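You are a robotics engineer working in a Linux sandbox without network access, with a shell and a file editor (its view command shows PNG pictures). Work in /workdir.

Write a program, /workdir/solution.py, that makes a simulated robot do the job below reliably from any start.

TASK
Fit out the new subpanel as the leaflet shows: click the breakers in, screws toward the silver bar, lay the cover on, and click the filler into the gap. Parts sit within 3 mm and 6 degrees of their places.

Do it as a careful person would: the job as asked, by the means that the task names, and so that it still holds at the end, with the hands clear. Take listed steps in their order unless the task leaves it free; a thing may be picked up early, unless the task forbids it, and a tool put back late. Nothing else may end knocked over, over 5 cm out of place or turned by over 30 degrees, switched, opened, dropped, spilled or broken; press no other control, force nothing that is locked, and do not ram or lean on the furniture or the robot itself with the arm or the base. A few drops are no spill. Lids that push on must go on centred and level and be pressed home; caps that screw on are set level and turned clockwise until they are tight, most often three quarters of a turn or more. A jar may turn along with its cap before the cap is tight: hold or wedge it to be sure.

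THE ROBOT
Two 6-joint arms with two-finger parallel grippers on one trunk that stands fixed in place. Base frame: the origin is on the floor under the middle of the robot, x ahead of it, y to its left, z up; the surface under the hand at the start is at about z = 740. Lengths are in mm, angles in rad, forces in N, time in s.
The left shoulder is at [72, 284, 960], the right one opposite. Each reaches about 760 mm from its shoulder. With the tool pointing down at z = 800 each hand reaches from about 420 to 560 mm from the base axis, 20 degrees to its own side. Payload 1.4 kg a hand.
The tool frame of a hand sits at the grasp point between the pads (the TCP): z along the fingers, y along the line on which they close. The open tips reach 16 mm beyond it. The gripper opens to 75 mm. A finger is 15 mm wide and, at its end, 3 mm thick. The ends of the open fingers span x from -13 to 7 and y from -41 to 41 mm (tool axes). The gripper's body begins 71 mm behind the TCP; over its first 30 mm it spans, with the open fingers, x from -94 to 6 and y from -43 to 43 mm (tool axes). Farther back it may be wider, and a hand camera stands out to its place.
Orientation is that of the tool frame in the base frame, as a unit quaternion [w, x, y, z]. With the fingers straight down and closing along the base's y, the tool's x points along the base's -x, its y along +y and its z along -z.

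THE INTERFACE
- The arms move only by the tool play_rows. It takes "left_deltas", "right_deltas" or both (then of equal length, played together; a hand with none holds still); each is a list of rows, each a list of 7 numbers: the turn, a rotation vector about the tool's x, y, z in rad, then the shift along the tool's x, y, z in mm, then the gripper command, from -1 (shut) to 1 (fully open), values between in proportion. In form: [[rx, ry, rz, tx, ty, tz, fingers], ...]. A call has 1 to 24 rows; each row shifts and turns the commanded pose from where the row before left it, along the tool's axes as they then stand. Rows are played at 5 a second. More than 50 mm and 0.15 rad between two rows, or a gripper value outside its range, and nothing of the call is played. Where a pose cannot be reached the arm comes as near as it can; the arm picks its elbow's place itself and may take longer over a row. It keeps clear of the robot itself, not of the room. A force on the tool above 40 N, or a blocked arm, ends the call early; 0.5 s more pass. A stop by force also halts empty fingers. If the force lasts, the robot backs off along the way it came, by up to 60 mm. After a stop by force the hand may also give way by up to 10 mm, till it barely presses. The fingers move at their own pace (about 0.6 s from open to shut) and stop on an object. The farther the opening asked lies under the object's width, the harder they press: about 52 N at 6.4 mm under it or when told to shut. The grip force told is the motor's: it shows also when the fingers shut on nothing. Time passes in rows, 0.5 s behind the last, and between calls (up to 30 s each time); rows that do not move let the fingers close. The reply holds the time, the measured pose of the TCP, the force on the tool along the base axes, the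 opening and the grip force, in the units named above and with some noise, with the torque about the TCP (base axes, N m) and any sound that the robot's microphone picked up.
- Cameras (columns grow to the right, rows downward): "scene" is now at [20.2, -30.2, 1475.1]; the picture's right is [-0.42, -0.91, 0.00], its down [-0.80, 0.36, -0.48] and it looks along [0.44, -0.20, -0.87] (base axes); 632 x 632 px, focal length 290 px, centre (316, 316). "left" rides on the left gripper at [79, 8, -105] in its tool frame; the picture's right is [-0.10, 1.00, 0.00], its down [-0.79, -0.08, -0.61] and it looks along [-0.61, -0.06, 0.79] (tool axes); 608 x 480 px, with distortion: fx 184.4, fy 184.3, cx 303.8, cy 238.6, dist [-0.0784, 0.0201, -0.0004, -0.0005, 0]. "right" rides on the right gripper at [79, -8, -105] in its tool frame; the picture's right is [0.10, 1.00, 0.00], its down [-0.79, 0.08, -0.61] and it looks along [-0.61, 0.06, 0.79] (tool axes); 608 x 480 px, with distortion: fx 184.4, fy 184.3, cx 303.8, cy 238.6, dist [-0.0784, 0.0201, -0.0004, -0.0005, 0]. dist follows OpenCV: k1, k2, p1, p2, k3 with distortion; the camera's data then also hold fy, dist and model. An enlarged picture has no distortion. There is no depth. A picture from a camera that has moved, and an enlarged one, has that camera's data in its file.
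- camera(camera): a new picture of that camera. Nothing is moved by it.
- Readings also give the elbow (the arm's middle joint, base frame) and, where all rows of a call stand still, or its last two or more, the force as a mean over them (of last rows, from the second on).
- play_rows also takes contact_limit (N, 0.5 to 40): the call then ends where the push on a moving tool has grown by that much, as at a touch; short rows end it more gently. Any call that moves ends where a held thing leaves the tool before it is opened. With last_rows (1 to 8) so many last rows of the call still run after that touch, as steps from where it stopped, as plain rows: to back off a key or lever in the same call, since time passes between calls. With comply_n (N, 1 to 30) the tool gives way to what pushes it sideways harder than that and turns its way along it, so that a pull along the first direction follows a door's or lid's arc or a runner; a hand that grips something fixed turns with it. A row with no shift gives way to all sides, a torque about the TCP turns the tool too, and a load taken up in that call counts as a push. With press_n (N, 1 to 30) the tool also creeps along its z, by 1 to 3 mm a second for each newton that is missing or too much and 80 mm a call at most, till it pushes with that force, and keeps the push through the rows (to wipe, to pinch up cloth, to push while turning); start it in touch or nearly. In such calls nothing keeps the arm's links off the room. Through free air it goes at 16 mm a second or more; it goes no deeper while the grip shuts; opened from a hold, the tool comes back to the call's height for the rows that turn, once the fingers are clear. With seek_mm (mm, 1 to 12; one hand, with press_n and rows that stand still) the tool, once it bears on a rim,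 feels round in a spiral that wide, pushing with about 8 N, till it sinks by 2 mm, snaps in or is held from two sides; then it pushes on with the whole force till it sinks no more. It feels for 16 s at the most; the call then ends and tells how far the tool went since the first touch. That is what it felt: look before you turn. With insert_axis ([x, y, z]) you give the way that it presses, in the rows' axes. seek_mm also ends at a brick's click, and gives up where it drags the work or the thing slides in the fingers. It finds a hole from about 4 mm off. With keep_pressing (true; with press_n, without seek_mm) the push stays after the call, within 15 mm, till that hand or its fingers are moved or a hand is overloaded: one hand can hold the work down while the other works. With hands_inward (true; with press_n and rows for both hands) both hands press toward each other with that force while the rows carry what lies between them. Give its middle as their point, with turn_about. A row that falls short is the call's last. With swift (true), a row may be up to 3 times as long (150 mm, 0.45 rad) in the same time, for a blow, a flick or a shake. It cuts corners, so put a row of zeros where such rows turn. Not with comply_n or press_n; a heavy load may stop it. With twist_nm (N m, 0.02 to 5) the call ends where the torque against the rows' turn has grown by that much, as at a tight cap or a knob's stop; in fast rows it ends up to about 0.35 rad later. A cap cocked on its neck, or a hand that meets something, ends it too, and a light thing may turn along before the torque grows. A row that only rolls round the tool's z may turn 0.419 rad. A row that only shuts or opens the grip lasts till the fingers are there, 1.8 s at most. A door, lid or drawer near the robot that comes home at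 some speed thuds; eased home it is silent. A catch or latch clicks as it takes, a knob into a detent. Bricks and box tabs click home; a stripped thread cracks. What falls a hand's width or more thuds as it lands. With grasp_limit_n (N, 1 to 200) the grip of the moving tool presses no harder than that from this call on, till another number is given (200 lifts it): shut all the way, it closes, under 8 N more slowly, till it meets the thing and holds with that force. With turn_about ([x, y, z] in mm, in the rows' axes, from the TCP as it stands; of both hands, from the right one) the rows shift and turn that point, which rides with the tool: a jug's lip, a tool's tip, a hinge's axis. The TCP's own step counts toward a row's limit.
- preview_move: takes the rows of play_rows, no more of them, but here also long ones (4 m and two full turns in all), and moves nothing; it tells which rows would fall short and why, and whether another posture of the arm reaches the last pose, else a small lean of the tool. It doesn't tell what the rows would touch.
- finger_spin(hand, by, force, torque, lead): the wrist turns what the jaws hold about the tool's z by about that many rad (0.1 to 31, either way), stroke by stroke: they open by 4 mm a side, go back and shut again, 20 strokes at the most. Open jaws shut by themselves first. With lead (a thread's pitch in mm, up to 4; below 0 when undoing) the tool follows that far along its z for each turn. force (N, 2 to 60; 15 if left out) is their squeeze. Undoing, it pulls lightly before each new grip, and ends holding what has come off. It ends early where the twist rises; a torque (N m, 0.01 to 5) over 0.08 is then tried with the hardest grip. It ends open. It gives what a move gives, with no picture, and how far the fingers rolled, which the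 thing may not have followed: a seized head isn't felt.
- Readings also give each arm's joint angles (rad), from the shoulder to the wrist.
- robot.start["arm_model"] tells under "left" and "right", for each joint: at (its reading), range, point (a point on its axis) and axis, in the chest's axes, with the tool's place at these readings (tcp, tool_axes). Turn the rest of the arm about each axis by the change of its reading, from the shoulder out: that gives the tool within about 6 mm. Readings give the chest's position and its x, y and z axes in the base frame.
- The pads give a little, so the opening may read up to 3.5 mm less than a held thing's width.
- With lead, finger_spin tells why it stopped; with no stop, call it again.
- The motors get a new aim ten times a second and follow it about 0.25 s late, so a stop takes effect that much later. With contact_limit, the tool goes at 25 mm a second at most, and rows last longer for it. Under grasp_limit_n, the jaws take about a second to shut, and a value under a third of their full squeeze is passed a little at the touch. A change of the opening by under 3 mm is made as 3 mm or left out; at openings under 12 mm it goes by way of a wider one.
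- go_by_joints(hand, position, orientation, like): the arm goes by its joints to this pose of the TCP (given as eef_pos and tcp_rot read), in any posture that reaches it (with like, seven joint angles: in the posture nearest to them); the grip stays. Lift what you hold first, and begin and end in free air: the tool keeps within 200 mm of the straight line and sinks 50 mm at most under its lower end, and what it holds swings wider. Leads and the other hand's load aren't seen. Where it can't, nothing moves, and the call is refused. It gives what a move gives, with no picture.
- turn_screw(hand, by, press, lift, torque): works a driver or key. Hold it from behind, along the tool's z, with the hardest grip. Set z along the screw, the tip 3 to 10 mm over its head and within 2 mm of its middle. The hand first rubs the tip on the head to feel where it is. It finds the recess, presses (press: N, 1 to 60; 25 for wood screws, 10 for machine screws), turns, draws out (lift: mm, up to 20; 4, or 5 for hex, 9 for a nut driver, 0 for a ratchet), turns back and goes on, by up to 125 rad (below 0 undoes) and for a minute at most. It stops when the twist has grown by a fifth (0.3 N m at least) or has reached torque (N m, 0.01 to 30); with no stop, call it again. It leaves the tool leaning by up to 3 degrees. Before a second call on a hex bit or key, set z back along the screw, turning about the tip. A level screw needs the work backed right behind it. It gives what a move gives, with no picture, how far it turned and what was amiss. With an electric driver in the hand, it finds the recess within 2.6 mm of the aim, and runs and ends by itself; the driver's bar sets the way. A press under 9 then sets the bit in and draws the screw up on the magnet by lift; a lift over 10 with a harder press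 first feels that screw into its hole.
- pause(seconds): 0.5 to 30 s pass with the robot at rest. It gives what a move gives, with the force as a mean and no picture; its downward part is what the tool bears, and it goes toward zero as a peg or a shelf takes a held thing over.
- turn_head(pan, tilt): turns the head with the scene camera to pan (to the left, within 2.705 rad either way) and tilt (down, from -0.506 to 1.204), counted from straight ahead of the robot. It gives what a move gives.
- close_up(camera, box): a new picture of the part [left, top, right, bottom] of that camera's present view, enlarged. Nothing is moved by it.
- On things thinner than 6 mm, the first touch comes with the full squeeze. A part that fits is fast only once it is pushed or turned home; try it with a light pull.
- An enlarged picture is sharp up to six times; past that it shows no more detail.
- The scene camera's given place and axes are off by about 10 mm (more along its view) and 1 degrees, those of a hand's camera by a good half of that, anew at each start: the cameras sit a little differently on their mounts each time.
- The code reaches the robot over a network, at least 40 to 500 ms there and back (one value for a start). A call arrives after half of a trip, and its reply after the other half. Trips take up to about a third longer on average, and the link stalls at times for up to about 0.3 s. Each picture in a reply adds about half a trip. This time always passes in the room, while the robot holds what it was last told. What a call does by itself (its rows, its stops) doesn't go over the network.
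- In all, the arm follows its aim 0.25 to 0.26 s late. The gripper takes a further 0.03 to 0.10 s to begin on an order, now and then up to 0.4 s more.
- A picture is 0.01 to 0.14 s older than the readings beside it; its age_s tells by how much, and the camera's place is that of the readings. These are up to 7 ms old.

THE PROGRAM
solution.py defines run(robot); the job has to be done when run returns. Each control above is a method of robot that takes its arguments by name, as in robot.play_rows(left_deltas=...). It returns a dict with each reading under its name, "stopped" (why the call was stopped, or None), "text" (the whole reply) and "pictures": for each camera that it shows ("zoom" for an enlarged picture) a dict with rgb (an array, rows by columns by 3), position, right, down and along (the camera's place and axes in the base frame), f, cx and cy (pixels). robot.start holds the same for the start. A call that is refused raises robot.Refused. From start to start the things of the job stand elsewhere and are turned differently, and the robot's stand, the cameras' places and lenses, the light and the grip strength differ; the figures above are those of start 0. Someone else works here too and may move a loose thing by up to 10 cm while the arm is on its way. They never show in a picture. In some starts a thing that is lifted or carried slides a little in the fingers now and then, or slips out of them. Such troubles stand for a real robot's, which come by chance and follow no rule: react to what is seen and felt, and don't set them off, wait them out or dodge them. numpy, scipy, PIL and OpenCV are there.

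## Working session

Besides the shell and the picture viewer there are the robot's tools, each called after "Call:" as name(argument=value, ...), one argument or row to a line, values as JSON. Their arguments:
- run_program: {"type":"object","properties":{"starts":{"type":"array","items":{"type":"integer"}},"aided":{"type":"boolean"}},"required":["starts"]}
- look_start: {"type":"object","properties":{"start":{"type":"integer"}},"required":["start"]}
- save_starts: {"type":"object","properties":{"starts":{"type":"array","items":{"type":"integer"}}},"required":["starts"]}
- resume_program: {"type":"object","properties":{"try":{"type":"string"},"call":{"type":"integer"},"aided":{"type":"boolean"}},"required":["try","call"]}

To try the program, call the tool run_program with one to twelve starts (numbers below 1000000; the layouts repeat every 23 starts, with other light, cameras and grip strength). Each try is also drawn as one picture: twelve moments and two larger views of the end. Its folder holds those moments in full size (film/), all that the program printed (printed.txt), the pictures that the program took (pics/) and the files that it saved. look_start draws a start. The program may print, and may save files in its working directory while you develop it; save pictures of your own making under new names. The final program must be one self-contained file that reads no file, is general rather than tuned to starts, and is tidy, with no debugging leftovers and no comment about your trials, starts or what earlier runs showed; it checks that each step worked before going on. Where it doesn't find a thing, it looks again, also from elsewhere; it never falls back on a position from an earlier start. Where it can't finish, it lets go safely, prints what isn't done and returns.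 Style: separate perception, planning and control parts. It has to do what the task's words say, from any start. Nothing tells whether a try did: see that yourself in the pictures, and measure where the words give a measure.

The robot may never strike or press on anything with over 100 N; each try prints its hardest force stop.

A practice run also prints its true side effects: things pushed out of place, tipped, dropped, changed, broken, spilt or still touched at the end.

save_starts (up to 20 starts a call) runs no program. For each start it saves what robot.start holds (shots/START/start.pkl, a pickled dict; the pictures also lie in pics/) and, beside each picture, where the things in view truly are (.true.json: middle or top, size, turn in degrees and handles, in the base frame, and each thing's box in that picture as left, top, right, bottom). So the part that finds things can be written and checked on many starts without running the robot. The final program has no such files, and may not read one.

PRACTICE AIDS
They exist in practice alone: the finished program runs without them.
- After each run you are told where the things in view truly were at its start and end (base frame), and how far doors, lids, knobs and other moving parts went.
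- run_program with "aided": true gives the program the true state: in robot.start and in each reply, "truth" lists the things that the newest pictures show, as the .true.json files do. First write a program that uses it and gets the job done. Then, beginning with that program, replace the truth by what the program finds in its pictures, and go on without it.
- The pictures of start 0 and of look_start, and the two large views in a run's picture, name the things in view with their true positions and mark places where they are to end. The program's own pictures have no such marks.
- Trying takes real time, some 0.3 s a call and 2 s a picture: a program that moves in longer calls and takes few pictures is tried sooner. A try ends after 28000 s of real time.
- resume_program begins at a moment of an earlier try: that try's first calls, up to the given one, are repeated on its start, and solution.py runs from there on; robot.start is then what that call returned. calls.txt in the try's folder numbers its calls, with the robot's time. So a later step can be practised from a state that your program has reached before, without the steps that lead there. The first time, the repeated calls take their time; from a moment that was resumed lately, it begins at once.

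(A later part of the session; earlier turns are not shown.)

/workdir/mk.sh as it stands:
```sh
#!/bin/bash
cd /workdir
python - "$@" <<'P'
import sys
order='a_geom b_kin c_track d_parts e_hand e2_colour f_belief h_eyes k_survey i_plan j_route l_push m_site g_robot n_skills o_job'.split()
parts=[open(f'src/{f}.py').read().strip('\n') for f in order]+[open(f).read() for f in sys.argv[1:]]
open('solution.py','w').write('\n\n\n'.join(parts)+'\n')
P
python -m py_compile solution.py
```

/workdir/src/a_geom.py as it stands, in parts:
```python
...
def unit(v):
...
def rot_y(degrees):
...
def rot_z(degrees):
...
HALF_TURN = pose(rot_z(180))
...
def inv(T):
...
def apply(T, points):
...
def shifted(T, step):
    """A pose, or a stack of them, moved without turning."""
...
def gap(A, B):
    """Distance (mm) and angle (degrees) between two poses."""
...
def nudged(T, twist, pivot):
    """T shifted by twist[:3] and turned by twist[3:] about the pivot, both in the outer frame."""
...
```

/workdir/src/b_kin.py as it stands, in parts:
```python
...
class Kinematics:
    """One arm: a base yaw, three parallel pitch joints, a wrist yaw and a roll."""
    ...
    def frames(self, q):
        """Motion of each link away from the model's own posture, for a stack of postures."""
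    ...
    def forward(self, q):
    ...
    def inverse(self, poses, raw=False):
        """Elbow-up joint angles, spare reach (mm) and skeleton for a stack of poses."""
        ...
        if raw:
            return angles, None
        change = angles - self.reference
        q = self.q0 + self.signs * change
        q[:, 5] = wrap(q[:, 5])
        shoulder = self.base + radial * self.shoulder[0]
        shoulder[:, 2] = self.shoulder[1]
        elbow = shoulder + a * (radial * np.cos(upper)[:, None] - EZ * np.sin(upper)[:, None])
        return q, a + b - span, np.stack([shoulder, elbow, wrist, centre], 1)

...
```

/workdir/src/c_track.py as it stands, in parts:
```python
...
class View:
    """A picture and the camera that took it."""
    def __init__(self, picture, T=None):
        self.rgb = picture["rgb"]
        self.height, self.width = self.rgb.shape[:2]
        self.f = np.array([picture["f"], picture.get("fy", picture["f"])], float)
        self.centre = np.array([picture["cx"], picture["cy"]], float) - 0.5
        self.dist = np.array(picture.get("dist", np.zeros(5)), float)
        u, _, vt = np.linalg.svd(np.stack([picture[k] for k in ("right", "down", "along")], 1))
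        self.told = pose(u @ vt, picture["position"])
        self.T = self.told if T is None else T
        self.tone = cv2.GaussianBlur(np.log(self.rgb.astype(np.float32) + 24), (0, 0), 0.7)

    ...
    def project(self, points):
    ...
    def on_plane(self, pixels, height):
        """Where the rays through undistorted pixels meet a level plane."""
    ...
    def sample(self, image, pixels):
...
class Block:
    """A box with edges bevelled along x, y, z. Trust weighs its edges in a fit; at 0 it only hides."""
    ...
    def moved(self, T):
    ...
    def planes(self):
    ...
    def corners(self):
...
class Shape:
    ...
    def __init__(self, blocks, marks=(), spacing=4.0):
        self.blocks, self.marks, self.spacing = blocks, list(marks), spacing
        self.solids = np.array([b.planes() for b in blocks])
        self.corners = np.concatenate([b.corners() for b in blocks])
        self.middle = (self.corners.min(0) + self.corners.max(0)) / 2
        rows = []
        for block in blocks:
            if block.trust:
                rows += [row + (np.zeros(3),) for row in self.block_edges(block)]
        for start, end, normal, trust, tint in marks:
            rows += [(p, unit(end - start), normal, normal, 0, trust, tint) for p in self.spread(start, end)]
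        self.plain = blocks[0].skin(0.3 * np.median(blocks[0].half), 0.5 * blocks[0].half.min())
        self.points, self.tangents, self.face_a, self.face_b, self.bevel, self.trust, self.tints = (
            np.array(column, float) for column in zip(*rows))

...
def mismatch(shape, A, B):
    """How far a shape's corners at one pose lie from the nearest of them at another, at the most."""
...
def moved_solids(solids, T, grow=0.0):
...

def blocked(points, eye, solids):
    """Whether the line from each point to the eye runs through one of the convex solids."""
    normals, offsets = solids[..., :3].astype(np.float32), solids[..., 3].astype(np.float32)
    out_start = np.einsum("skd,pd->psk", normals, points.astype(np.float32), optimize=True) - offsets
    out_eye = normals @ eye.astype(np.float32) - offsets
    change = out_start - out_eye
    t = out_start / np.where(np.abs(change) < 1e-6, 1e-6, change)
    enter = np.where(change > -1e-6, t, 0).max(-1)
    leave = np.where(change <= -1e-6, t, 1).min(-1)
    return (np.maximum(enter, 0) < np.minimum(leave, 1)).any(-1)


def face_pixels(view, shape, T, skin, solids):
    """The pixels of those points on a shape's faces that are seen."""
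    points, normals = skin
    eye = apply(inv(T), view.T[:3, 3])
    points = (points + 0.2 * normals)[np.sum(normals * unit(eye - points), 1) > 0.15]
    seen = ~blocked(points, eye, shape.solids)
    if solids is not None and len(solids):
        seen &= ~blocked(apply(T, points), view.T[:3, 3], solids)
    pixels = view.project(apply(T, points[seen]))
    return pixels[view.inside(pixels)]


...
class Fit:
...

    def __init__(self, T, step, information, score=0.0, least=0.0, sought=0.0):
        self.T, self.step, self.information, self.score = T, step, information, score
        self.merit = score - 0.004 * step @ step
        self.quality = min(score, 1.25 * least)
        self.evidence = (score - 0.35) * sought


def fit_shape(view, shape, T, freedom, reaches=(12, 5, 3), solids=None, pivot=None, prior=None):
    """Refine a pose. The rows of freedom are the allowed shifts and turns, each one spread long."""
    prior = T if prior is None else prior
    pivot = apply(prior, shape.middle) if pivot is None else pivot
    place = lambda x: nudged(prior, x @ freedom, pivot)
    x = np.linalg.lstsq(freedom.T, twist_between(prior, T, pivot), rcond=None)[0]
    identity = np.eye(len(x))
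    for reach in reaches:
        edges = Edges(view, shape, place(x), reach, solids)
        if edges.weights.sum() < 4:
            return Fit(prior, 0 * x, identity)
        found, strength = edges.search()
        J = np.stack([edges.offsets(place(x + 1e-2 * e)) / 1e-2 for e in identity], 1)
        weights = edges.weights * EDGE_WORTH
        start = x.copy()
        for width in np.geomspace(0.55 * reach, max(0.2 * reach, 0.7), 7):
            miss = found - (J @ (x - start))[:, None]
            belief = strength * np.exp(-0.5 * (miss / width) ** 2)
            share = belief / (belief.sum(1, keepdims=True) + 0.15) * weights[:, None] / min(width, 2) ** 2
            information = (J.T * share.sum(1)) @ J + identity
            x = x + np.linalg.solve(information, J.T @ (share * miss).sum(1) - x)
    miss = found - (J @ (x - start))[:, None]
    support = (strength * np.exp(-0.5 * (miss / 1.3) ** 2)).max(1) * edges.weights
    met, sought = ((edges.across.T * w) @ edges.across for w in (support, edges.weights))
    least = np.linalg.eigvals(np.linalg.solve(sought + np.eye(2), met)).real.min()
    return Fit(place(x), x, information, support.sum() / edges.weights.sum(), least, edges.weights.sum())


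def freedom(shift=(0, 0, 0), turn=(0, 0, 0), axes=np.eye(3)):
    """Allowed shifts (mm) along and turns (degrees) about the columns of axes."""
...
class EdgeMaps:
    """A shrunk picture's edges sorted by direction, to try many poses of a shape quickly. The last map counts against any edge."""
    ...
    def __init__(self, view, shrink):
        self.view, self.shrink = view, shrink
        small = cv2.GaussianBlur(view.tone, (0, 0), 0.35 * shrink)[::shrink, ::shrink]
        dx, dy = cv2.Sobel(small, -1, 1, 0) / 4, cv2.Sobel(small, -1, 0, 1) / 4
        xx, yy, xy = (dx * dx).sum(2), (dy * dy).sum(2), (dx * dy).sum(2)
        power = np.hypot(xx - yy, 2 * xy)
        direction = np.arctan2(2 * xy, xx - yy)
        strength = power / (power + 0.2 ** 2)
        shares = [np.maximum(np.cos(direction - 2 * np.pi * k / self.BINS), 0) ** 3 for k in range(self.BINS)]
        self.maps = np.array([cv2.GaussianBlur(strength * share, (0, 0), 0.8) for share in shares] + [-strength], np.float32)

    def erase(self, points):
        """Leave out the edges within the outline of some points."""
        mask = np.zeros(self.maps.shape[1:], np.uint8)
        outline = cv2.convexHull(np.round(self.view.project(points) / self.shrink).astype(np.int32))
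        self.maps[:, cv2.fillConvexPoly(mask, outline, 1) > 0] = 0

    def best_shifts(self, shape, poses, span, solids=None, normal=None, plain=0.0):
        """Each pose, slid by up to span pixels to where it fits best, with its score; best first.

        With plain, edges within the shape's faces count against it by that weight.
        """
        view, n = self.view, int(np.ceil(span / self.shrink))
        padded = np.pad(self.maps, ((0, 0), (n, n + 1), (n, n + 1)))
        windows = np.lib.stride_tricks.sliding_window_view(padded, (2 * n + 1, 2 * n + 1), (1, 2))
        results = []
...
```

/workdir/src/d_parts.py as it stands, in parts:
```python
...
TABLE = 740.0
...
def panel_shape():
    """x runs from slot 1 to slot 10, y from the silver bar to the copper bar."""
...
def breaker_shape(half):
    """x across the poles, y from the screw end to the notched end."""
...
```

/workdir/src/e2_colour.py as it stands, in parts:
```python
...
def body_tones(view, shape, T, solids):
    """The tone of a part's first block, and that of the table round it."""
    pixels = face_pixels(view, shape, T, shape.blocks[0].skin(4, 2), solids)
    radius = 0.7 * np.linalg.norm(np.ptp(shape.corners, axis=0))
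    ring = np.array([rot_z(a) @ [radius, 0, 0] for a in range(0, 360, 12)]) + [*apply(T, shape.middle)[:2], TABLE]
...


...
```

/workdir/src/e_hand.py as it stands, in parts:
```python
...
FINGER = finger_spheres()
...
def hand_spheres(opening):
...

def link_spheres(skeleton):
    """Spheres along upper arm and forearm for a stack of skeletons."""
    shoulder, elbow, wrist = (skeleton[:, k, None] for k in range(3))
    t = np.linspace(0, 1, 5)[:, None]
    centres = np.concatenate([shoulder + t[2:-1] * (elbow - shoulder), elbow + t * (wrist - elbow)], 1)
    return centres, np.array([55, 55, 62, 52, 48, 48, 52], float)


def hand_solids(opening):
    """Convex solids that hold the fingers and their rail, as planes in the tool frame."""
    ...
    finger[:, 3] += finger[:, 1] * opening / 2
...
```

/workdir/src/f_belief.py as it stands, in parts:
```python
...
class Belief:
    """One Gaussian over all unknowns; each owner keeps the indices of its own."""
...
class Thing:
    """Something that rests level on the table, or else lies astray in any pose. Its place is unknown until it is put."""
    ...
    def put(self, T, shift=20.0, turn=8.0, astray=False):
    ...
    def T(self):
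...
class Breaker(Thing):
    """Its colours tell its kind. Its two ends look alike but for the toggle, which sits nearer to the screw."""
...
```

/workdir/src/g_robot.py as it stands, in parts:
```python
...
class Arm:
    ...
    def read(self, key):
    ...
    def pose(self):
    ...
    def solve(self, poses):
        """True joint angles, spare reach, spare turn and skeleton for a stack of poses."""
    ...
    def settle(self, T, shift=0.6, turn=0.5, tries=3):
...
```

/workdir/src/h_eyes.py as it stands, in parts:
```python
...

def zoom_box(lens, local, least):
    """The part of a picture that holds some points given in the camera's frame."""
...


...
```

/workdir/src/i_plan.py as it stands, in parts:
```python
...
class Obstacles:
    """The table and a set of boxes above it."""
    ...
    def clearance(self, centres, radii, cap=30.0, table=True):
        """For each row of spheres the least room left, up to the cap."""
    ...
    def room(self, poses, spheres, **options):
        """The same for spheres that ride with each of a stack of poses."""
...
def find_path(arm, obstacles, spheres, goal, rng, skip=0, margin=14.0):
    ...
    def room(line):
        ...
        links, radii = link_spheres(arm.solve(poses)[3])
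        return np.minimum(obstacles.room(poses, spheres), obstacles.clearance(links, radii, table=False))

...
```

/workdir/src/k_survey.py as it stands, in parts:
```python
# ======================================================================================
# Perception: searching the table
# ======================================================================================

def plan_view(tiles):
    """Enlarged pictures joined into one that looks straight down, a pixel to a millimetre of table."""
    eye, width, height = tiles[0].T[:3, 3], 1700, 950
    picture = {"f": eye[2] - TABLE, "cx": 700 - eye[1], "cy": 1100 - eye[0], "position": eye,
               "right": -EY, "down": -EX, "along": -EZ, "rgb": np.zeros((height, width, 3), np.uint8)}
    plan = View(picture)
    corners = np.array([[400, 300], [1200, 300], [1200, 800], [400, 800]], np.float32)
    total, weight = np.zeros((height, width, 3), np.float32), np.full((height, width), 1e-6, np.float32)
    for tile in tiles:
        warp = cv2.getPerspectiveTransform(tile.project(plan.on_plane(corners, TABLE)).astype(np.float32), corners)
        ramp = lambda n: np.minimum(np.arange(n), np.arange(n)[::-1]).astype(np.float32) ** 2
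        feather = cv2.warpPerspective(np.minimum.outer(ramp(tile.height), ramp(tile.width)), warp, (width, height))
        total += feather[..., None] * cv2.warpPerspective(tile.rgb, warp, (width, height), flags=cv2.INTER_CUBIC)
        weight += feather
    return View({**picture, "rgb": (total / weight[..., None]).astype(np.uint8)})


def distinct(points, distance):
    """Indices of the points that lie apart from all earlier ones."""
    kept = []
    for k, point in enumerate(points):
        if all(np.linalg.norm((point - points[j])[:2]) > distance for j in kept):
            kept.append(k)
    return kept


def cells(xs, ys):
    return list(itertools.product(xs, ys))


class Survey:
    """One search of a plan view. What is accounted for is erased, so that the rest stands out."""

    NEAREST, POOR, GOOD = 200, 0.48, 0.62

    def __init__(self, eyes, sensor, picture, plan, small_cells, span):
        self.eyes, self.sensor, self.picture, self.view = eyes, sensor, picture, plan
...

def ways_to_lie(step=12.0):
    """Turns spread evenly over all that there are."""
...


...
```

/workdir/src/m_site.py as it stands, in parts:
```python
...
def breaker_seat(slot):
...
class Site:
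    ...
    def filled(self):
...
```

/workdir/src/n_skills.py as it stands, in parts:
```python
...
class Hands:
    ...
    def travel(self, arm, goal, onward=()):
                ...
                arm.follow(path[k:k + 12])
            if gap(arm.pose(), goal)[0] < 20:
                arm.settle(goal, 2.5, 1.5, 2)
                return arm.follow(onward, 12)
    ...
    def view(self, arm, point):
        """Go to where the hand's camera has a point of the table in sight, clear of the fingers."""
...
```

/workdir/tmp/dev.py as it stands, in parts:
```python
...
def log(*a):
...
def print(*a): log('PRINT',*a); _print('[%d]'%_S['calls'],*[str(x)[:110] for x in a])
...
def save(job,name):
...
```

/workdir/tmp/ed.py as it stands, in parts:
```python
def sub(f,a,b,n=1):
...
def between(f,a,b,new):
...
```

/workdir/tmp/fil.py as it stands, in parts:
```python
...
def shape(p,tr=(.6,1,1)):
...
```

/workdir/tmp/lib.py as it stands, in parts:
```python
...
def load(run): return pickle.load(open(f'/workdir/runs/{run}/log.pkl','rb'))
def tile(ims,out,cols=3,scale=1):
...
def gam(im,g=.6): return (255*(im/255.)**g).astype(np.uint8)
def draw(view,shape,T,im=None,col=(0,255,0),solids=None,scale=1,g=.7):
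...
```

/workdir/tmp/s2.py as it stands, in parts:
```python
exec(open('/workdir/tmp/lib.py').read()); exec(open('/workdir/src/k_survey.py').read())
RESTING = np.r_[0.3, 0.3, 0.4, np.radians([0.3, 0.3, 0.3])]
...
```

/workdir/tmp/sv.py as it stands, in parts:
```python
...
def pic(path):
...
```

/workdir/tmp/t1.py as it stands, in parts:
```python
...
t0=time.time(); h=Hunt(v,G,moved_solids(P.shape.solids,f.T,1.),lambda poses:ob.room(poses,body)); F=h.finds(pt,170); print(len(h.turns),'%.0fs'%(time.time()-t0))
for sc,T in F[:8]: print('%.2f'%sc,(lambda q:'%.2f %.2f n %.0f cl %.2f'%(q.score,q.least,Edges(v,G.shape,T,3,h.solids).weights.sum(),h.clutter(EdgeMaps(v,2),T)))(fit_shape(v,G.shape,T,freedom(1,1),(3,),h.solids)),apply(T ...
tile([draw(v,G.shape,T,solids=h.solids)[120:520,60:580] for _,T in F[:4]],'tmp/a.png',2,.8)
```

```bash
cd /workdir && cat > tmp/t5.py <<'E'
exec(open('/workdir/tmp/lib.py').read())
import pickle
s=pickle.load(open('shots/3/start.pkl','rb'))
K=Kinematics(s['arm_model']['right'],np.array(s['chest position']))
p1,r=pickle.load(open('runs/034_start3/p1.pkl','rb')); q=np.array(r['right_joint angles'])[K.JOINTS]; T=K.forward(q)
rgb,C,f,c=pickle.load(open('runs/034_start3/p3.pkl','rb'))
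v3=View(dict(rgb=rgb,f=f[0],cx=c[0]+.5,cy=c[1]+.5,position=C[:3,3],right=C[:3,0],down=C[:3,1],along=C[:3,2]))
sk=K.inverse(T[None])[2]; L,R=link_spheres(sk); H=hand_spheres(41)[2*len(FINGER):]
S=np.concatenate([np.column_stack([L[0],R]),np.column_stack([apply(T,H[:,:3]),H[:,3]])]); ims=[]
F=K.frames(q); P=np.einsum("kij,kj->ki", F[:, :3, :3], K.points) + F[:, :3, 3]
for v in (View(p1),v3):
    im=gam(v.rgb,.6).copy()
    for x in S:
        d=apply(inv(v.T),x[:3])[2]
        if d>50 and x[3]>30: cv2.circle(im,tuple(v.project(x[:3]).astype(int).tolist()),int(x[3]*v.f[0]/d),(0,255,0),1)
    for p in [*P[3:],sk[0,3]]: cv2.circle(im,tuple(v.project(p).astype(int).tolist()),4,(255,0,0),-1)
    ims.append(cv2.resize(im,None,fx=632/im.shape[0],fy=632/im.shape[0]))
Image.fromarray(np.hstack(ims)).save('tmp/a.png')
E
python tmp/t5.py
```

```text
Traceback (most recent call last):
  File "/workdir/tmp/t5.py", line 5, in <module>
    p1,r=pickle.load(open('runs/034_start3/p1.pkl','rb')); q=np.array(r['right_joint angles'])[K.JOINTS]; T=K.forward(q)
                                                                      ~^^^^^^^^^^^^^^^^^^^^^^
KeyError: 'right_joint angles'
```

View /workdir/tmp/a.png

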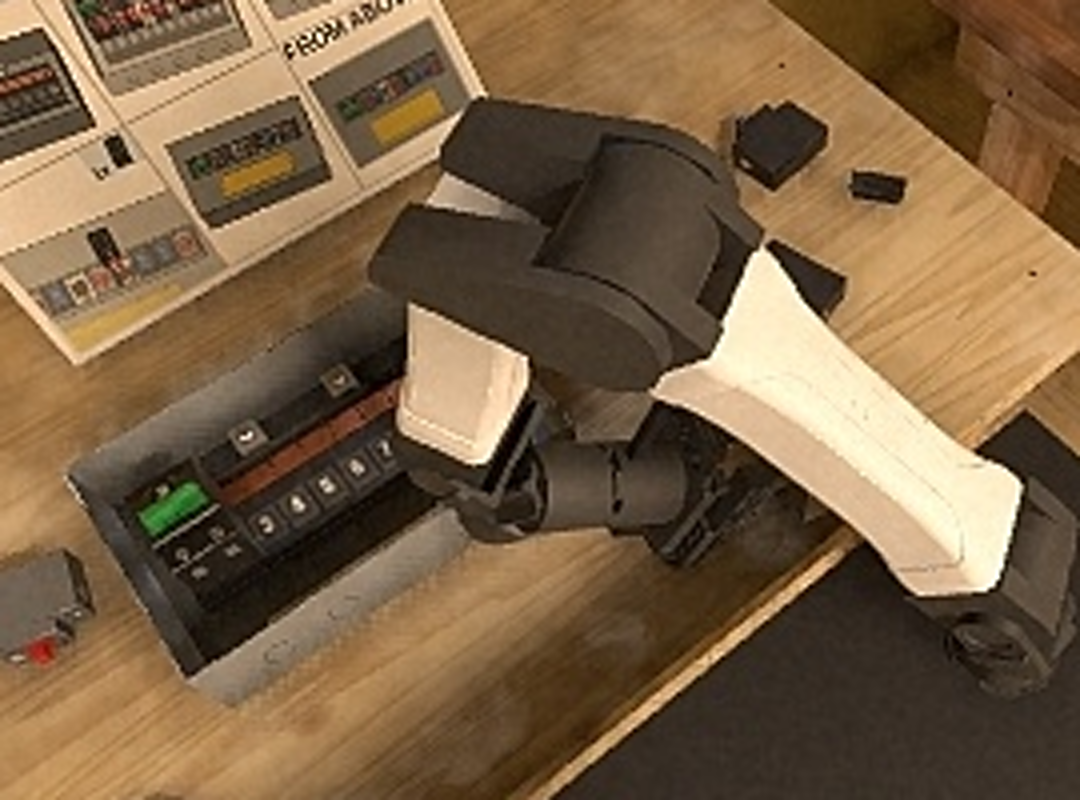

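```bash
cd /workdir && sed -i "s/q=np.array(r\['right_joint angles'\])\[K.JOINTS\]/q=np.array([0.54,0.82,2.02,1.16,2.19,-0.4])/" tmp/t5.py && python tmp/t5.py
```

```text
(no output)
```

View /workdir/tmp/a.png

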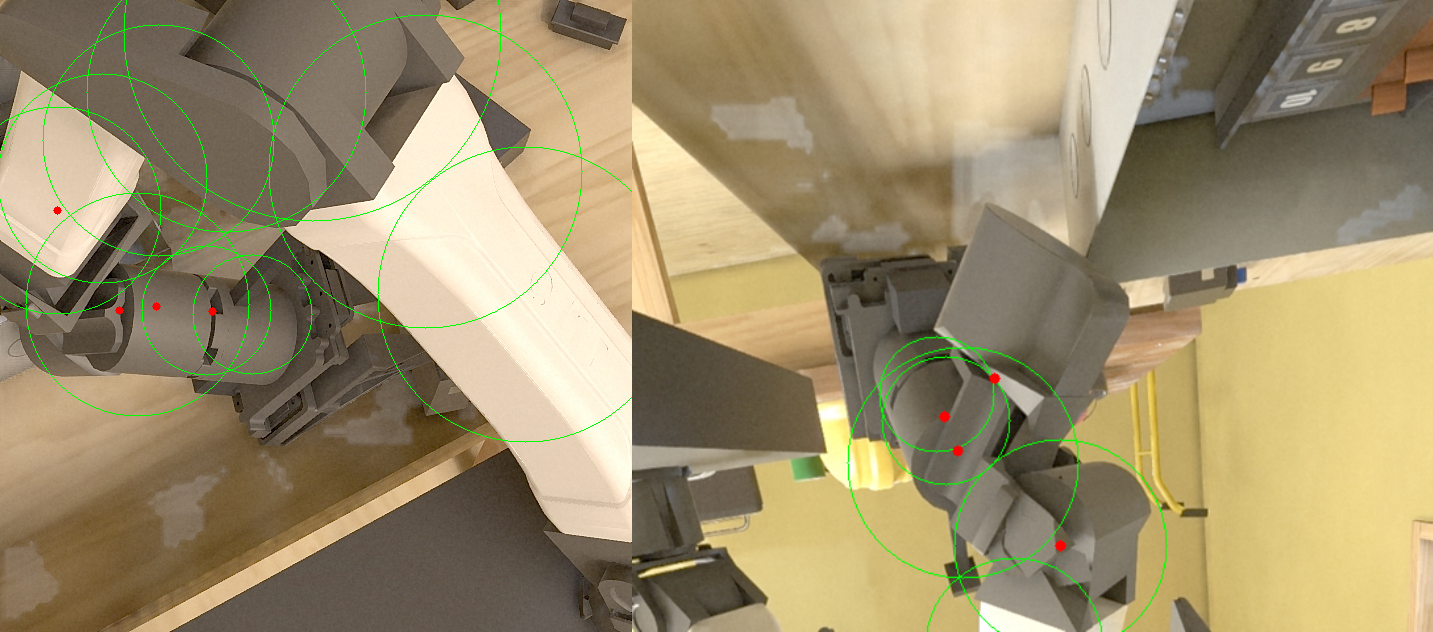

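```bash
cd /workdir && cat > tmp/e1.py <<'E'
exec(open('tmp/ed.py').read())
sub('src/b_kin.py','np.stack([shoulder, elbow, wrist, centre], 1)','np.stack([shoulder, elbow, wrist, centre + 65 * hinge, centre + 90 * hinge], 1)')
between('src/e_hand.py','def link_spheres','def hand_solids','''def link_spheres(skeleton):
    """Spheres along upper arm and forearm, and in the motor that juts out from the wrist, for a stack of skeletons."""
    shoulder, elbow, wrist = (skeleton[:, k, None] for k in range(3))
    t = np.linspace(0, 1, 5)[:, None]
    centres = [shoulder + t[2:-1] * (elbow - shoulder), elbow + t * (wrist - elbow), skeleton[:, 3:]]
    return np.concatenate(centres, 1), np.array([55, 55, 62, 52, 48, 48, 52, 42, 42], float)


''')
sub('src/n_skills.py','''            if gap(arm.pose(), goal)[0] < 20:
                arm.settle(goal, 2.5, 1.5, 2)''','''            if gap(arm.pose(), goal)[0] < 35:
                arm.settle(goal, 2.5, 1.5)''')
E
python tmp/e1.py; cat tmp/ed.py; grep -n "skeleton\|\[3\])\|solve(" src/*.py | grep -v "^src/b_kin\|^src/e_hand" | cut -c1-170; sed -n 30,52p src/e_hand.py
cat > tmp/df2.py <<'E'
exec(open('/workdir/tmp/sv.py').read().split("if __name__")[0])
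import pickle
num=lambda f:int(f.split('/')[-1].split('_')[0])
def heads(run):
    fs=sorted(glob.glob(f'/workdir/runs/{run}/pics/*_zoom.png'),key=num); out=[]
    ds=[json.load(open(f[:-4]+'.json')) for f in fs]
    hs=[f for f,d in zip(fs,ds) if d['position'][2]>1400]
    k=0
    while k+8<=len(hs):
        if num(hs[k+7])-num(hs[k])==7: out.append((num(hs[k]),hs[k:k+8])); k+=8
        else: k+=1
    return out
if __name__=='__main__':
  for s in (3,5,8,9):
    run='031_start%d'%s; fs=sorted(glob.glob(f'/workdir/runs/{run}/pics/*_zoom.png'),key=num)
    hs=[(num(f),round(json.load(open(f[:-4]+'.json'))['f'])) for f in fs if json.load(open(f[:-4]+'.json'))['position'][2]>1400]
    print(s,hs[:40])
E
python tmp/df2.py | cut -c1-700
```

```text
def sub(f,a,b,n=1):
    f='/workdir/'+f
    s=open(f).read(); assert a in s,(f,a); open(f,'w').write(s.replace(a,b,n))
def between(f,a,b,new):
    f='/workdir/'+f
    s=open(f).read(); i=s.index(a); j=len(s) if b is None else s.index(b,i+1); open(f,'w').write(s[:i]+new+s[j:])
src/c_track.py:295:            x = x + np.linalg.solve(information, J.T @ (share * miss).sum(1) - x)
src/c_track.py:299:    least = np.linalg.eigvals(np.linalg.solve(sought + np.eye(2), met)).real.min()
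src/c_track.py:360:            step = np.linalg.solve(per_mm.T, (np.array([du, dv]) - n) * self.shrink) @ sideways
src/g_robot.py:119:    def solve(self, poses):
src/g_robot.py:120:        """True joint angles, spare reach, spare turn and skeleton for a stack of poses."""
src/g_robot.py:121:        q, reach, skeleton = self.kin.inverse(shifted(poses, -self.base_shift()))
src/g_robot.py:123:        return q, reach, turn, skeleton + self.base_shift()
src/i_plan.py:51:    start, end = arm.solve(np.array([arm.pose(), goal]))[0]
src/i_plan.py:55:        links, radii = link_spheres(arm.solve(poses)[3])
src/j_route.py:127:            _, reach, turn, _ = arm.solve(poses[alive])
src/j_route.py:137:    links = obstacles.clearance(*link_spheres(arm.solve(tools)[3]), table=False)
src/j_route.py:143:    _, reach, turn, _ = arm.solve(tool[None])
src/l_push.py:75:        _, reach, turn, _ = arm.solve(shifted(tools, offset))
src/l_push.py:81:        if room > 1.5 and others.clearance(*link_spheres(arm.solve(poses)[3]), table=False).min() > 10:
src/n_skills.py:45:        _, reach, turn, _ = arm.solve(poses)
src/n_skills.py:57:        _, reach, turn, _ = arm.solve(poses)
SIGHT_LINE = np.linspace([64, 0, -80, 9], [19, 0, -13, 3], 8)


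def hand_spheres(opening):
    finger = FINGER + [0, opening / 2, 0, 0]
    return np.concatenate([finger, finger * [1, -1, 1, 1], HAND_BODY])


def link_spheres(skeleton):
    """Spheres along upper arm and forearm, and in the motor that juts out from the wrist, for a stack of skeletons."""
    shoulder, elbow, wrist = (skeleton[:, k, None] for k in range(3))
    t = np.linspace(0, 1, 5)[:, None]
    centres = [shoulder + t[2:-1] * (elbow - shoulder), elbow + t * (wrist - elbow), skeleton[:, 3:]]
    return np.concatenate(centres, 1), np.array([55, 55, 62, 52, 48, 48, 52, 42, 42], float)


def hand_solids(opening):
    """Convex solids that hold the fingers and their rail, as planes in the tool frame."""
    finger = np.array([[0, -1, 0, 0.5], [1, 0, 0, 9], [0, 0, 1, 15], [0, 0, -1, 75],
                       [-0.62, 0, 0.78, 12.5], [0, 0.92, 0.39, 9]])
    finger[:, 3] += finger[:, 1] * opening / 2
    rail = Block((-100, 10), sym(max(45, opening / 2 + 30)), (-90, -58)).planes()
    return np.array([finger, finger * [1, -1, 1, 1], rail])
3 [(6, 986), (7, 986), (8, 986), (9, 986), (10, 986), (11, 986), (12, 986), (13, 986), (146, 986), (147, 986), (148, 986), (149, 986), (150, 986), (151, 986), (152, 986), (153, 986), (155, 1168), (173, 1174), (259, 986), (260, 986), (261, 986), (262, 986), (263, 986), (264, 986), (265, 986), (266, 986), (268, 1168), (293, 1174), (364, 986), (365, 986), (366, 986), (367, 986), (368, 986), (369, 986), (370, 986), (371, 986), (373, 1168), (400, 1174), (500, 986), (501, 986)]
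5 [(6, 1085), (7, 1085), (8, 1085), (9, 1085), (10, 1085), (11, 1085), (12, 1085), (13, 1085), (154, 1085), (155, 1085), (156, 1085), (158, 1085), (159, 1085), (160, 1085), (161, 1085), (162, 1085), (164, 1266), (181, 1172), (369, 1085), (370, 1085), (371, 1085), (372, 1085), (373, 1085), (374, 1085), (375, 1085), (376, 1085), (449, 1085), (450, 1085), (451, 1085), (452, 1085), (453, 1085), (454, 1085), (455, 1085), (456, 1085), (531, 1085), (532, 1085), (533, 1085), (534, 1085), (535, 1085), (536, 1085)]
8 [(7, 1130), (8, 1130), (9, 1130), (10, 1130), (11, 1130), (12, 1130), (13, 1130), (14, 1130), (137, 1130), (138, 1130), (139, 1130), (140, 1130), (141, 1130), (143, 1130), (144, 1130), (145, 1130), (147, 1190), (271, 1130), (272, 1130), (273, 1130), (274, 1130), (275, 1130), (276, 1130), (277, 1130), (278, 1130), (301, 1130), (302, 1130), (303, 1130), (304, 1130), (305, 1130), (306, 1130), (307, 1130), (308, 1130), (426, 1130), (427, 1130), (428, 1130), (429, 1130), (430, 1130), (431, 1130), (432, 1130)]
9 [(6, 1162), (7, 1162), (8, 1162), (10, 1162), (11, 1162), (12, 1162), (13, 1162), (14, 1162), (203, 1162), (204, 1162), (205, 1162), (206, 1162), (207, 1162), (208, 1162), (209, 1162), (210, 1162), (212, 1123), (241, 1162), (242, 1162), (243, 1162), (244, 1162), (245, 1162), (246, 1162), (247, 1162), (248, 1162), (250, 1151), (273, 1140), (338, 1162), (339, 1162), (340, 1162), (341, 1162), (342, 1162), (343, 1162), (344, 1162), (345, 1162), (347, 1151), (371, 1140), (430, 1162), (431, 1162), (432, 1162)]
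```

```bash
cd /workdir && cat > tmp/e1.py <<'E'
exec(open('tmp/ed.py').read())
sub('src/i_plan.py','obstacles.clearance(links, radii, table=False))','obstacles.clearance(links, radii))')
sub('src/j_route.py','obstacles.clearance(*link_spheres(arm.solve(tools)[3]), table=False)','obstacles.clearance(*link_spheres(arm.solve(tools)[3]))')
sub('src/l_push.py','others.clearance(*link_spheres(arm.solve(poses)[3]), table=False)','others.clearance(*link_spheres(arm.solve(poses)[3]))')
E
python tmp/e1.py; cat > tmp/mkcases.py <<'E'
exec(open('/workdir/tmp/sv.py').read().split("if __name__")[0])
import pickle
num=lambda f:int(f.split('/')[-1].split('_')[0])
def sequence(run):
    fs=sorted(glob.glob(f'/workdir/runs/{run}/pics/*_zoom.png'),key=num)
    hs=[(f,json.load(open(f[:-4]+'.json'))) for f in fs]; hs=[(f,d) for f,d in hs if d['position'][2]>1400]
    f0=hs[0][1]['f']; S=[];C=[];cur=[]
    for f,d in hs:
        if abs(d['f']-f0)<.01:
            cur.append(f)
            if len(cur)==8: S.append(cur); cur=[]
        else: C.append((f,len(S)-1))
    return S,C
cases=[]
for s,h,back in ((3,178,1),(3,209,1),(3,260,1),(5,24,1),(5,132,1),(8,18,1),(8,82,1),(8,127,1),(9,275,1),(9,554,1),(9,28,None),(3,18,None)):
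    run='031_start%d'%s; S,C=sequence(run); hs=sorted(int(f[-8:-4].strip('/h')) for f in glob.glob(f'runs/{run}/h*.pkl'))
    cf,k=C[hs.index(h)]; d=pickle.load(open(f'runs/{run}/h{h:03d}.pkl','rb')); told=View(pic(cf)).T; corr=d['cam']@inv(told)
    assert np.abs(pic(cf)['rgb'].astype(int)-d['rgb']).max()==0
    if back is None: continue
    plans=[plan_view([View(pic(f)) for f in S[j]]) for j in (k-back,k)]
    for p in plans: p.T=corr@p.T
    P=d['blocks'][1][2]; shp=panel_shape()
    Ps=[fit_shape(p,shp,P,freedom((8,8,0),(0,0,3)),(12,6,3)) for p in plans]
    print(s,h,k,[round(f.score,2) for f in Ps],gap(Ps[0].T,Ps[1].T))
    d.update(name='%d_%d'%(s,h),plans=[(p.rgb,p.f,p.centre,p.T) for p in plans],panels=[f.T for f in Ps]); d.pop('found'); cases.append(d)
pickle.dump(cases,open('tmp/cases.pkl','wb'))
E
python tmp/mkcases.py
```

```text
3 178 4 [np.float64(0.72), np.float64(0.7)] (np.float64(0.26357308861775725), np.float64(0.010372390476653176))
3 209 6 [np.float64(0.71), np.float64(0.63)] (np.float64(0.030810358321504253), np.float64(0.005428645816327823))
3 260 8 [np.float64(0.72), np.float64(0.65)] (np.float64(0.10615264939084032), np.float64(0.016370285167573606))
5 24 1 [np.float64(0.72), np.float64(0.72)] (np.float64(0.06346571840574647), np.float64(0.0015168992364196123))
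5 132 5 [np.float64(0.68), np.float64(0.69)] (np.float64(0.08195025791592363), np.float64(0.00648399321077391))
8 18 1 [np.float64(0.75), np.float64(0.7)] (np.float64(0.09561826894896569), np.float64(0.028461959162718577))
8 82 6 [np.float64(0.7), np.float64(0.63)] (np.float64(0.060093345206754537), np.float64(0.0008246567315446813))
8 127 8 [np.float64(0.68), np.float64(0.64)] (np.float64(0.04426044614382767), np.float64(0.01710215851365789))
9 275 5 [np.float64(0.7), np.float64(0.67)] (np.float64(0.026540122513010377), np.float64(0.009791974088367494))
9 554 9 [np.float64(0.67), np.float64(0.64)] (np.float64(0.04214378735324151), np.float64(0.009633623841935878))
```

```bash
cd /workdir && cat > tmp/hc.py <<'E'
exec(open('/workdir/tmp/lib.py').read())
import pickle
def mkview(rgb,f,c,C):
    v=View(dict(rgb=rgb,f=f[0],fy=f[1],cx=c[0]+.5,cy=c[1]+.5,position=C[:3,3],right=C[:3,0],down=C[:3,1],along=C[:3,2])); return v
CASES=pickle.load(open('/workdir/tmp/cases.pkl','rb'))
E
cat > tmp/t6.py <<'E'
exec(open('/workdir/tmp/hc.py').read())
def blur(x,s): return cv2.GaussianBlur(x,(0,0),s)
def novelty(old,new):
    step=new-old
    texture=lambda t:blur(np.square(t-blur(t,3)).sum(2),1.5)
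    had,differs=texture(old),texture(step)
    unshaded=np.square(blur(step-np.minimum(step.mean(2,keepdims=True),0),1)).sum(2)
    altered=np.maximum(differs/(differs+0.5*had+0.07**2),unshaded/(unshaded+0.3**2))
    kept=np.maximum(had/(had+3*differs+0.07**2),0.6*np.exp(-blur(np.square(step).sum(2),1)/0.1**2))
    return altered-kept
ims=[]
for d in CASES:
    a,b=[mkview(*p) for p in d['plans']]; L=novelty(a.tone,b.tone)
    u,v=b.project(d['point']).astype(int); cut=lambda im:im[v-100:v+100,u-110:u+110]
    c=np.stack([np.clip(L,0,1),0*L,np.clip(-L,0,1)],2)*255
    ims+=[gam(cut(b.rgb),.7),cut(c).astype(np.uint8)]
tile(ims,'tmp/a.png',4,1.3)
E
python tmp/t6.py
```

```text
(no output)
```

View /workdir/tmp/a.png

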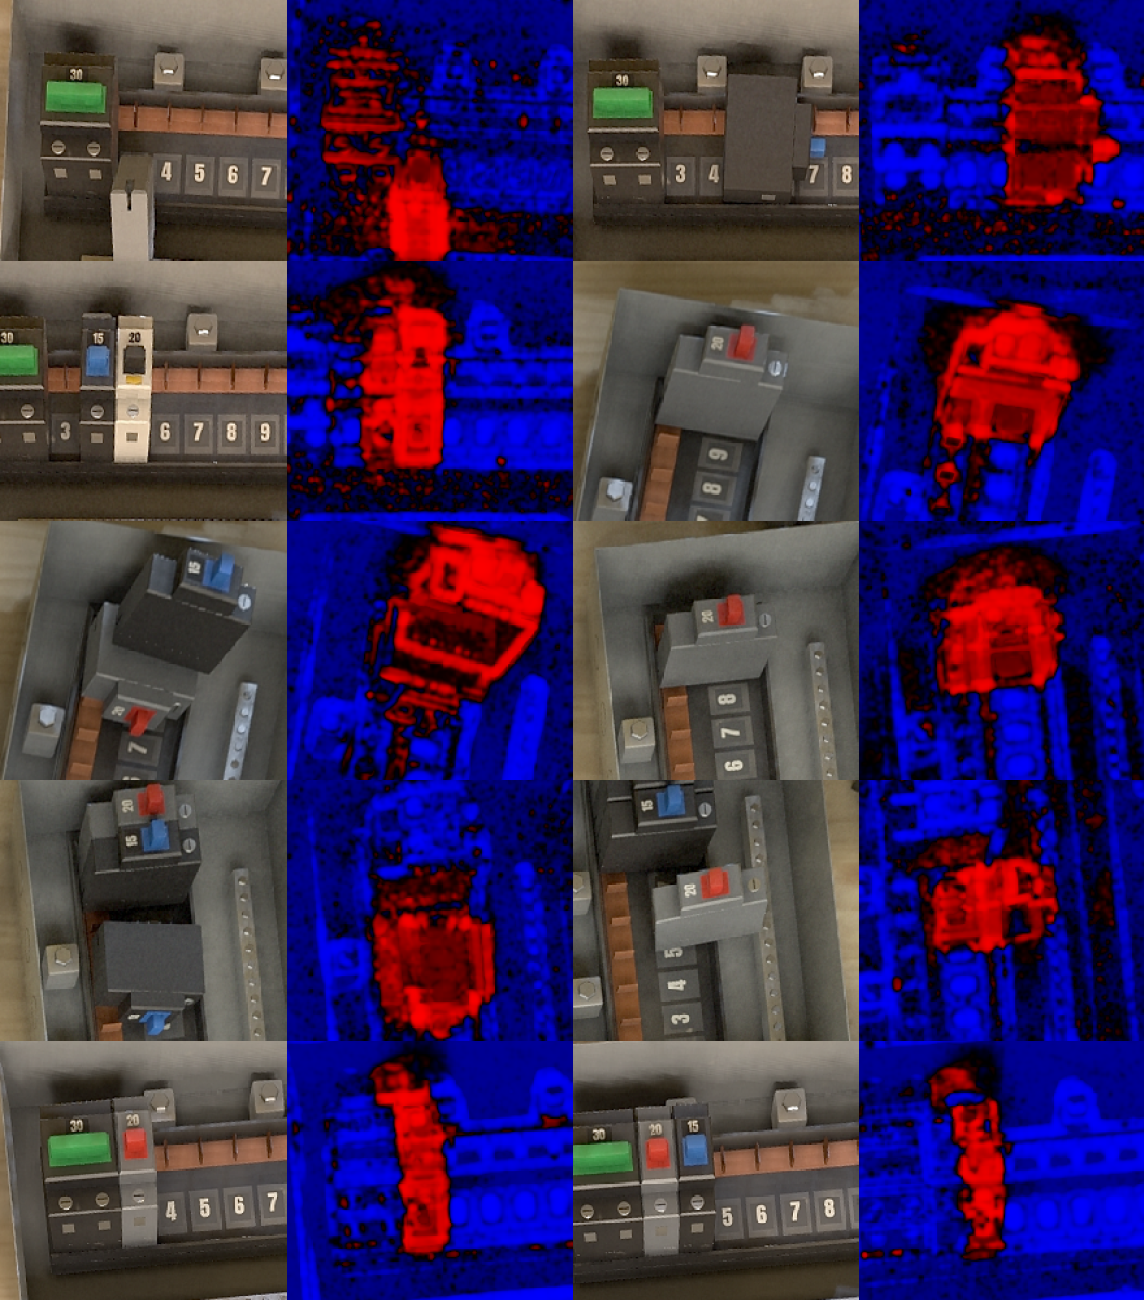

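```bash
cd /workdir && cat > tmp/e1.py <<'E'
exec(open('tmp/ed.py').read())
between('src/c_track.py','def blocked(points','def face_pixels','''def hindrance(points, eye, solids):
    """How far (0 to 1) along the line from each point to the eye the last of the convex solids ends."""
    normals, offsets = solids[..., :3].astype(np.float32), solids[..., 3].astype(np.float32)
    out_start = np.einsum("skd,pd->psk", normals, points.astype(np.float32), optimize=True) - offsets
    out_eye = normals @ eye.astype(np.float32) - offsets
    change = out_start - out_eye
    t = out_start / np.where(np.abs(change) < 1e-6, 1e-6, change)
    enter = np.maximum(np.where(change > -1e-6, t, 0).max(-1), 0)
    leave = np.minimum(np.where(change <= -1e-6, t, 1).min(-1), 1)
    return np.where(enter < leave, leave, 0).max(-1)


def blocked(points, eye, solids):
    return hindrance(points, eye, solids) > 0


def outline_mask(size, pixels):
    """Which pixels of a picture lie within the outline of some."""
    outline = cv2.convexHull(np.round(pixels).astype(np.int32))
    return cv2.fillConvexPoly(np.zeros(size, np.uint8), outline, 1) > 0


def blurred(image, width):
    return cv2.GaussianBlur(image, (0, 0), width)


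''')
between('src/c_track.py','''        mask = np.zeros(self.maps.shape[1:], np.uint8)''','''    def best_shifts''','''        self.maps[:, outline_mask(self.maps.shape[1:], self.view.project(points) / self.shrink)] = 0

''')
sub('src/c_track.py','cv2.GaussianBlur(np.log(self.rgb.astype(np.float32) + 24), (0, 0), 0.7)','blurred(np.log(self.rgb.astype(np.float32) + 24), 0.7)')
sub('src/c_track.py','cv2.GaussianBlur(view.tone, (0, 0), 0.35 * shrink)','blurred(view.tone, 0.35 * shrink)')
sub('src/c_track.py','cv2.GaussianBlur(strength * share, (0, 0), 0.8)','blurred(strength * share, 0.8)')
sub('src/c_track.py','''    def __init__(self, T, step, information, score=0.0, least=0.0, sought=0.0):''','''    def __init__(self, T, step, information, score=0.0, least=0.0):''')
sub('src/c_track.py','''        self.evidence = (score - 0.35) * sought
''','')
sub('src/c_track.py',', least, edges.weights.sum())',', least)')
sub('src/c_track.py','''        self.middle = (self.corners.min(0) + self.corners.max(0)) / 2
''','''        self.middle = (self.corners.min(0) + self.corners.max(0)) / 2
        self.size = np.linalg.norm(np.ptp(self.corners, axis=0))
''')
sub('src/e2_colour.py','0.7 * np.linalg.norm(np.ptp(shape.corners, axis=0))','0.7 * shape.size')
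s=open('src/k_survey.py').read(); i=s.index('def ways_to_lie'); open('src/k_survey.py','w').write(s[:i].rstrip()+'\n')
open('src/k2_hunt.py','w').write('''# ======================================================================================
# Perception: finding a thing that has fallen
# ======================================================================================

def novelty(old, new):
    """How much each pixel speaks for (up to 1) or against (down to -1) something new that hides what was there."""
    step = new - old
    had, differs = (blurred(np.square(tone - blurred(tone, 3)).sum(2), 1.5) for tone in (old, step))
    beyond_shade = np.square(blurred(step - np.minimum(step.mean(2, keepdims=True), 0), 1)).sum(2)
    altered = np.maximum(differs / (differs + 0.5 * had + 0.005), beyond_shade / (beyond_shade + 0.09))
    kept = np.maximum(had / (had + 3 * differs + 0.005), 0.6 * np.exp(-100 * blurred(np.square(step).sum(2), 1)))
    return altered - kept


class Record:
    """A plan view, with the outlines of the things known in it."""

    def __init__(self, view, things):
        self.view = view
        self.outlines = {thing: view.project(thing.corners) for thing in things}


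class Change:
    """What is new on the table between two records, leaving out the known things that have moved."""

    def __init__(self, before, now, panel):
        self.view, size = now.view, now.view.tone.shape[:2]
        was, lies = before.outlines[panel], now.outlines[panel]
        slide = np.linalg.lstsq(np.insert(was, 2, 1, 1), lies[:len(was)], rcond=None)[0].T
        slid = cv2.warpAffine(before.view.tone, slide, size[::-1])
        self.map = novelty(np.where(outline_mask(size, lies)[..., None], slid, before.view.tone), now.view.tone)
        for thing, outline in now.outlines.items():
            if thing is not panel and np.abs(outline - before.outlines.get(thing, 0)).max() > 3:
                self.map[outline_mask(size, outline)] = 0

    def at(self, points):
        return self.view.sample(self.map, self.view.project(points))

    def spots(self, near, size):
        """The points round a place where most is new over a stretch of some size."""
        offsets = np.array(cells(range(-360, 361, 6), range(-360, 361, 6)))
        points = np.insert(near[:2] + offsets, 2, TABLE + 40, 1)
        amounts = self.view.sample(blurred(np.maximum(self.map - 0.2, 0), size / 5), self.view.project(points))
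        amounts *= np.exp(-np.linalg.norm(offsets, axis=1) / 400) * (points[:, 0] > Survey.NEAREST)
        points = points[np.argsort(-amounts)[:np.count_nonzero(amounts > 0.05)]]
        return points[distinct(points, 0.7 * size)[:4]]


def ways_to_lie(step=12.0):
    """Turns spread evenly over all that there are."""
    count = int(4 * np.pi / np.radians(step) ** 2)
    tilts = np.degrees(np.arccos(1 - 2 * (np.arange(count) + 0.5) / count))
    leans = [rot_y(tilt) @ rot_z(137.508 * k) for k, tilt in enumerate(tilts)]
    return np.array([rot_z(yaw) @ lean for lean in leans for yaw in np.arange(0, 360, step)])


class Hunt:
    """One search of a close view, round a spot that has changed, for a thing in any pose on top of others."""

    def __init__(self, view, change, spot, thing, solids, room):
        self.view, self.change, self.spot, self.solids, self.room = view, change, spot, solids, room
        self.shape, self.size, self.eye = thing.shape, thing.shape.size, view.T[:3, 3]
        turns = ways_to_lie()
        self.turns = turns[turns[:, 2, 2] > 0.75] if thing.kind == "cover" else turns[turns[:, 2, 0] > 0]
        steps = np.linspace(-0.8, 0.8, 60) * self.size
        floor = view.on_plane(view.project(spot + np.insert(cells(steps, steps), 2, 0, 1)), TABLE)
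        self.ground = floor + hindrance(floor, self.eye, solids)[:, None] * (self.eye - floor)
        self.news = change.at(floor) / np.maximum(change.at(floor), 0).sum()

    def explains(self, T):
        """The share of what is new that the thing would account for at a pose, less what speaks against it."""
        return self.news @ blocked(self.ground, self.eye, moved_solids(self.shape.solids, T))

    def borne(self, T):
        """The poses along the line of sight through one pose at which something bears the thing, more or less."""
        ray = unit(apply(T, self.shape.middle) - self.eye)
        poses = shifted(np.tile(T, (42, 1, 1)), np.outer(np.arange(-110, 100, 5), ray))
        free = self.room(poses) > np.array([[-0.02], [-0.09]]) * self.size
        return poses[:-1][(free[:, :-1] & ~free[:, 1:]).any(0)]

    def guesses(self):
        """Rough poses that suit the picture's edges and what is new in it, best first."""
        scale = self.view.f[0] / np.linalg.norm(self.spot - self.eye)
        maps = EdgeMaps(self.view, max(2, round(scale * self.size / 34)))
        pixels = np.stack(np.meshgrid(*map(np.arange, maps.maps.shape[:0:-1])), -1) * maps.shrink
        news = blurred(self.change.at(self.view.on_plane(pixels, TABLE)), 1)
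        maps.maps[:-1] *= np.clip(0.5 + 1.5 * cv2.dilate(news, None), 0.2, 1)
        maps.maps[-1] += news
        poses = [pose(R, self.spot - R @ self.shape.middle) for R in self.turns]
        rated = []
        for score, T in maps.best_shifts(self.shape, poses, 0.3 * scale * self.size, plain=0.25)[:500]:
            middle = apply(T, self.shape.middle)
            swing = np.cross(unit(self.spot - self.eye), unit(middle - self.eye))
            rated += [(score + 0.4 * self.explains(P), P) for P in self.borne(nudged(T, np.r_[0, 0, 0, swing], middle))]
        return [T for _, T in sorted(rated, key=lambda r: -r[0])]

    def refine(self, starts, reaches):
        """Worth, score and pose of the fits from some poses that are clear of other things, each once; best first."""
        fits = [fit_shape(self.view, self.shape, T, freedom(0.05 * self.size, 7), reaches, self.solids) for T in starts]
        kept = []
        for find in sorted([(f.score + 0.8 * self.explains(f.T), f.score, f.T) for f in fits], key=lambda f: -f[0]):
            if self.room(find[2][None])[0] > -0.08 * self.size:
                if all(mismatch(self.shape, find[2], other[2]) > 0.06 * self.size for other in kept):
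                    kept.append(find)
        return kept

    def jostled(self, T):
        """A pose, and the same changed a little in each of the ways that a picture shows least."""
        middle = apply(T, self.shape.middle)
        twists = [np.r_[10 * unit(middle - self.eye), 0, 0, 0]] + [np.r_[0, 0, 0, 0.12 * a] for a in self.view.T[:3, :2].T]
        return [T] + [nudged(T, sign * twist, middle) for twist in twists for sign in (1, -1)]

    def finds(self, seats):
        """The best few finds, with some seats tried besides."""
        seats = [T for T in seats if self.explains(T) > 0.2]
        finds = self.refine(seats + self.guesses()[:150], (12, 7, 4, 3))
        for _ in range(3):
            finds = self.refine([T for find in finds[:10] for T in self.jostled(find[2])], (7, 4, 3))
        return finds[:6]
''')
E
python tmp/e1.py; sed -i 's/k_survey i_plan/k_survey k2_hunt i_plan/' mk.sh tmp/lib.py; grep -n "k_survey" tmp/lib.py | cut -c1-200; grep -n "def shifted" -A6 src/a_geom.py
cat > tmp/t7.py <<'E'
exec(open('/workdir/tmp/hc.py').read())
ims=[]; sel=sys.argv[1:]
for d in CASES:
    if sel and d['name'] not in sel: continue
    t0=time.time(); B=Belief(); P=Thing(B,'panel',panel_shape()); recs=[]
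    for p,T in zip(d['plans'],d['panels']): P.put(T); recs.append(Record(mkview(*p),[P]))
    ch=Change(*recs,P); G=Breaker(B,d['kind'],breaker_shape(25.2 if d['kind']=='double' else 12.6))
    v=mkview(d['rgb'],d['f'],d['centre'],d['cam']); spots=ch.spots(d['point'],G.shape.size)
    blocks=[Block(*np.stack([lo,hi],1),frame=F) for lo,hi,F in d['blocks']]
    if d['name'] in ('9_275','9_554'): blocks+=[b.moved(P.T@breaker_seat(1.5)) for b in breaker_shape(25.2).blocks]
    if d['name']=='9_554': blocks+=[b.moved(P.T@breaker_seat(3)) for b in breaker_shape(12.6).blocks]
    if d['name']=='8_82': blocks+=[b.moved(P.T@breaker_seat(9)) for b in breaker_shape(12.6).blocks]
    solids=moved_solids(np.array([b.planes() for b in blocks]),np.eye(4),1.)
    ob=Obstacles([b for b in blocks if b.half[0]!=0.5]); body=filled(G.shape,20)
    h=Hunt(v,ch,spots[0],G,solids,lambda poses:ob.room(poses,body))
    F=h.finds([P.T@breaker_seat(s)@e for s in np.arange(1,11)+(.5 if d['kind']=='double' else 0) for e in (np.eye(4),HALF_TURN)])
    t=min([x for x in d['truth'] if d['kind'].split()[0] in x['name']],key=lambda x:np.linalg.norm(np.array(x['centre'])-spots[0]))
    print(d['name'],'%.0fs'%(time.time()-t0),spots[:,:2].round().tolist(),'true',np.round(t['centre']),t['tilt'])
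    for w,s,T in F[:3]: print('    %.2f %.2f'%(w,s),(apply(T,G.shape.middle)-t['centre']).round(),'tilt %.0f'%np.degrees(np.arccos(T[2,2])))
    u,w=v.project(spots[0]).astype(int); u,w=max(u,110),max(w,110)
    ims.append(draw(v,G.shape,F[0][2],solids=solids)[w-110:w+110,u-110:u+110])
tile(ims,'tmp/a.png',5,1.3)
E
python tmp/t7.py
```

```text
1:for _f in ('a_geom','b_kin','c_track','d_parts','e_hand','e2_colour','f_belief','h_eyes','k_survey','i_plan','j_route','l_push','m_site','g_robot','n_skills','o_job'): exec(open(f'/workdir/src/{_f}.
61:def shifted(T, step):
62-    """A pose, or a stack of them, moved without turning."""
63-    moved = np.array(T, float)
64-    moved[..., :3, 3] += step
65-    return moved
66-
67-Traceback (most recent call last):
  File "/workdir/tmp/t7.py", line 6, in <module>
    for p,T in zip(d['plans'],d['panels']): P.put(T); recs.append(Record(mkview(*p),[P]))
                                                                  ^^^^^^
NameError: name 'Record' is not defined
```

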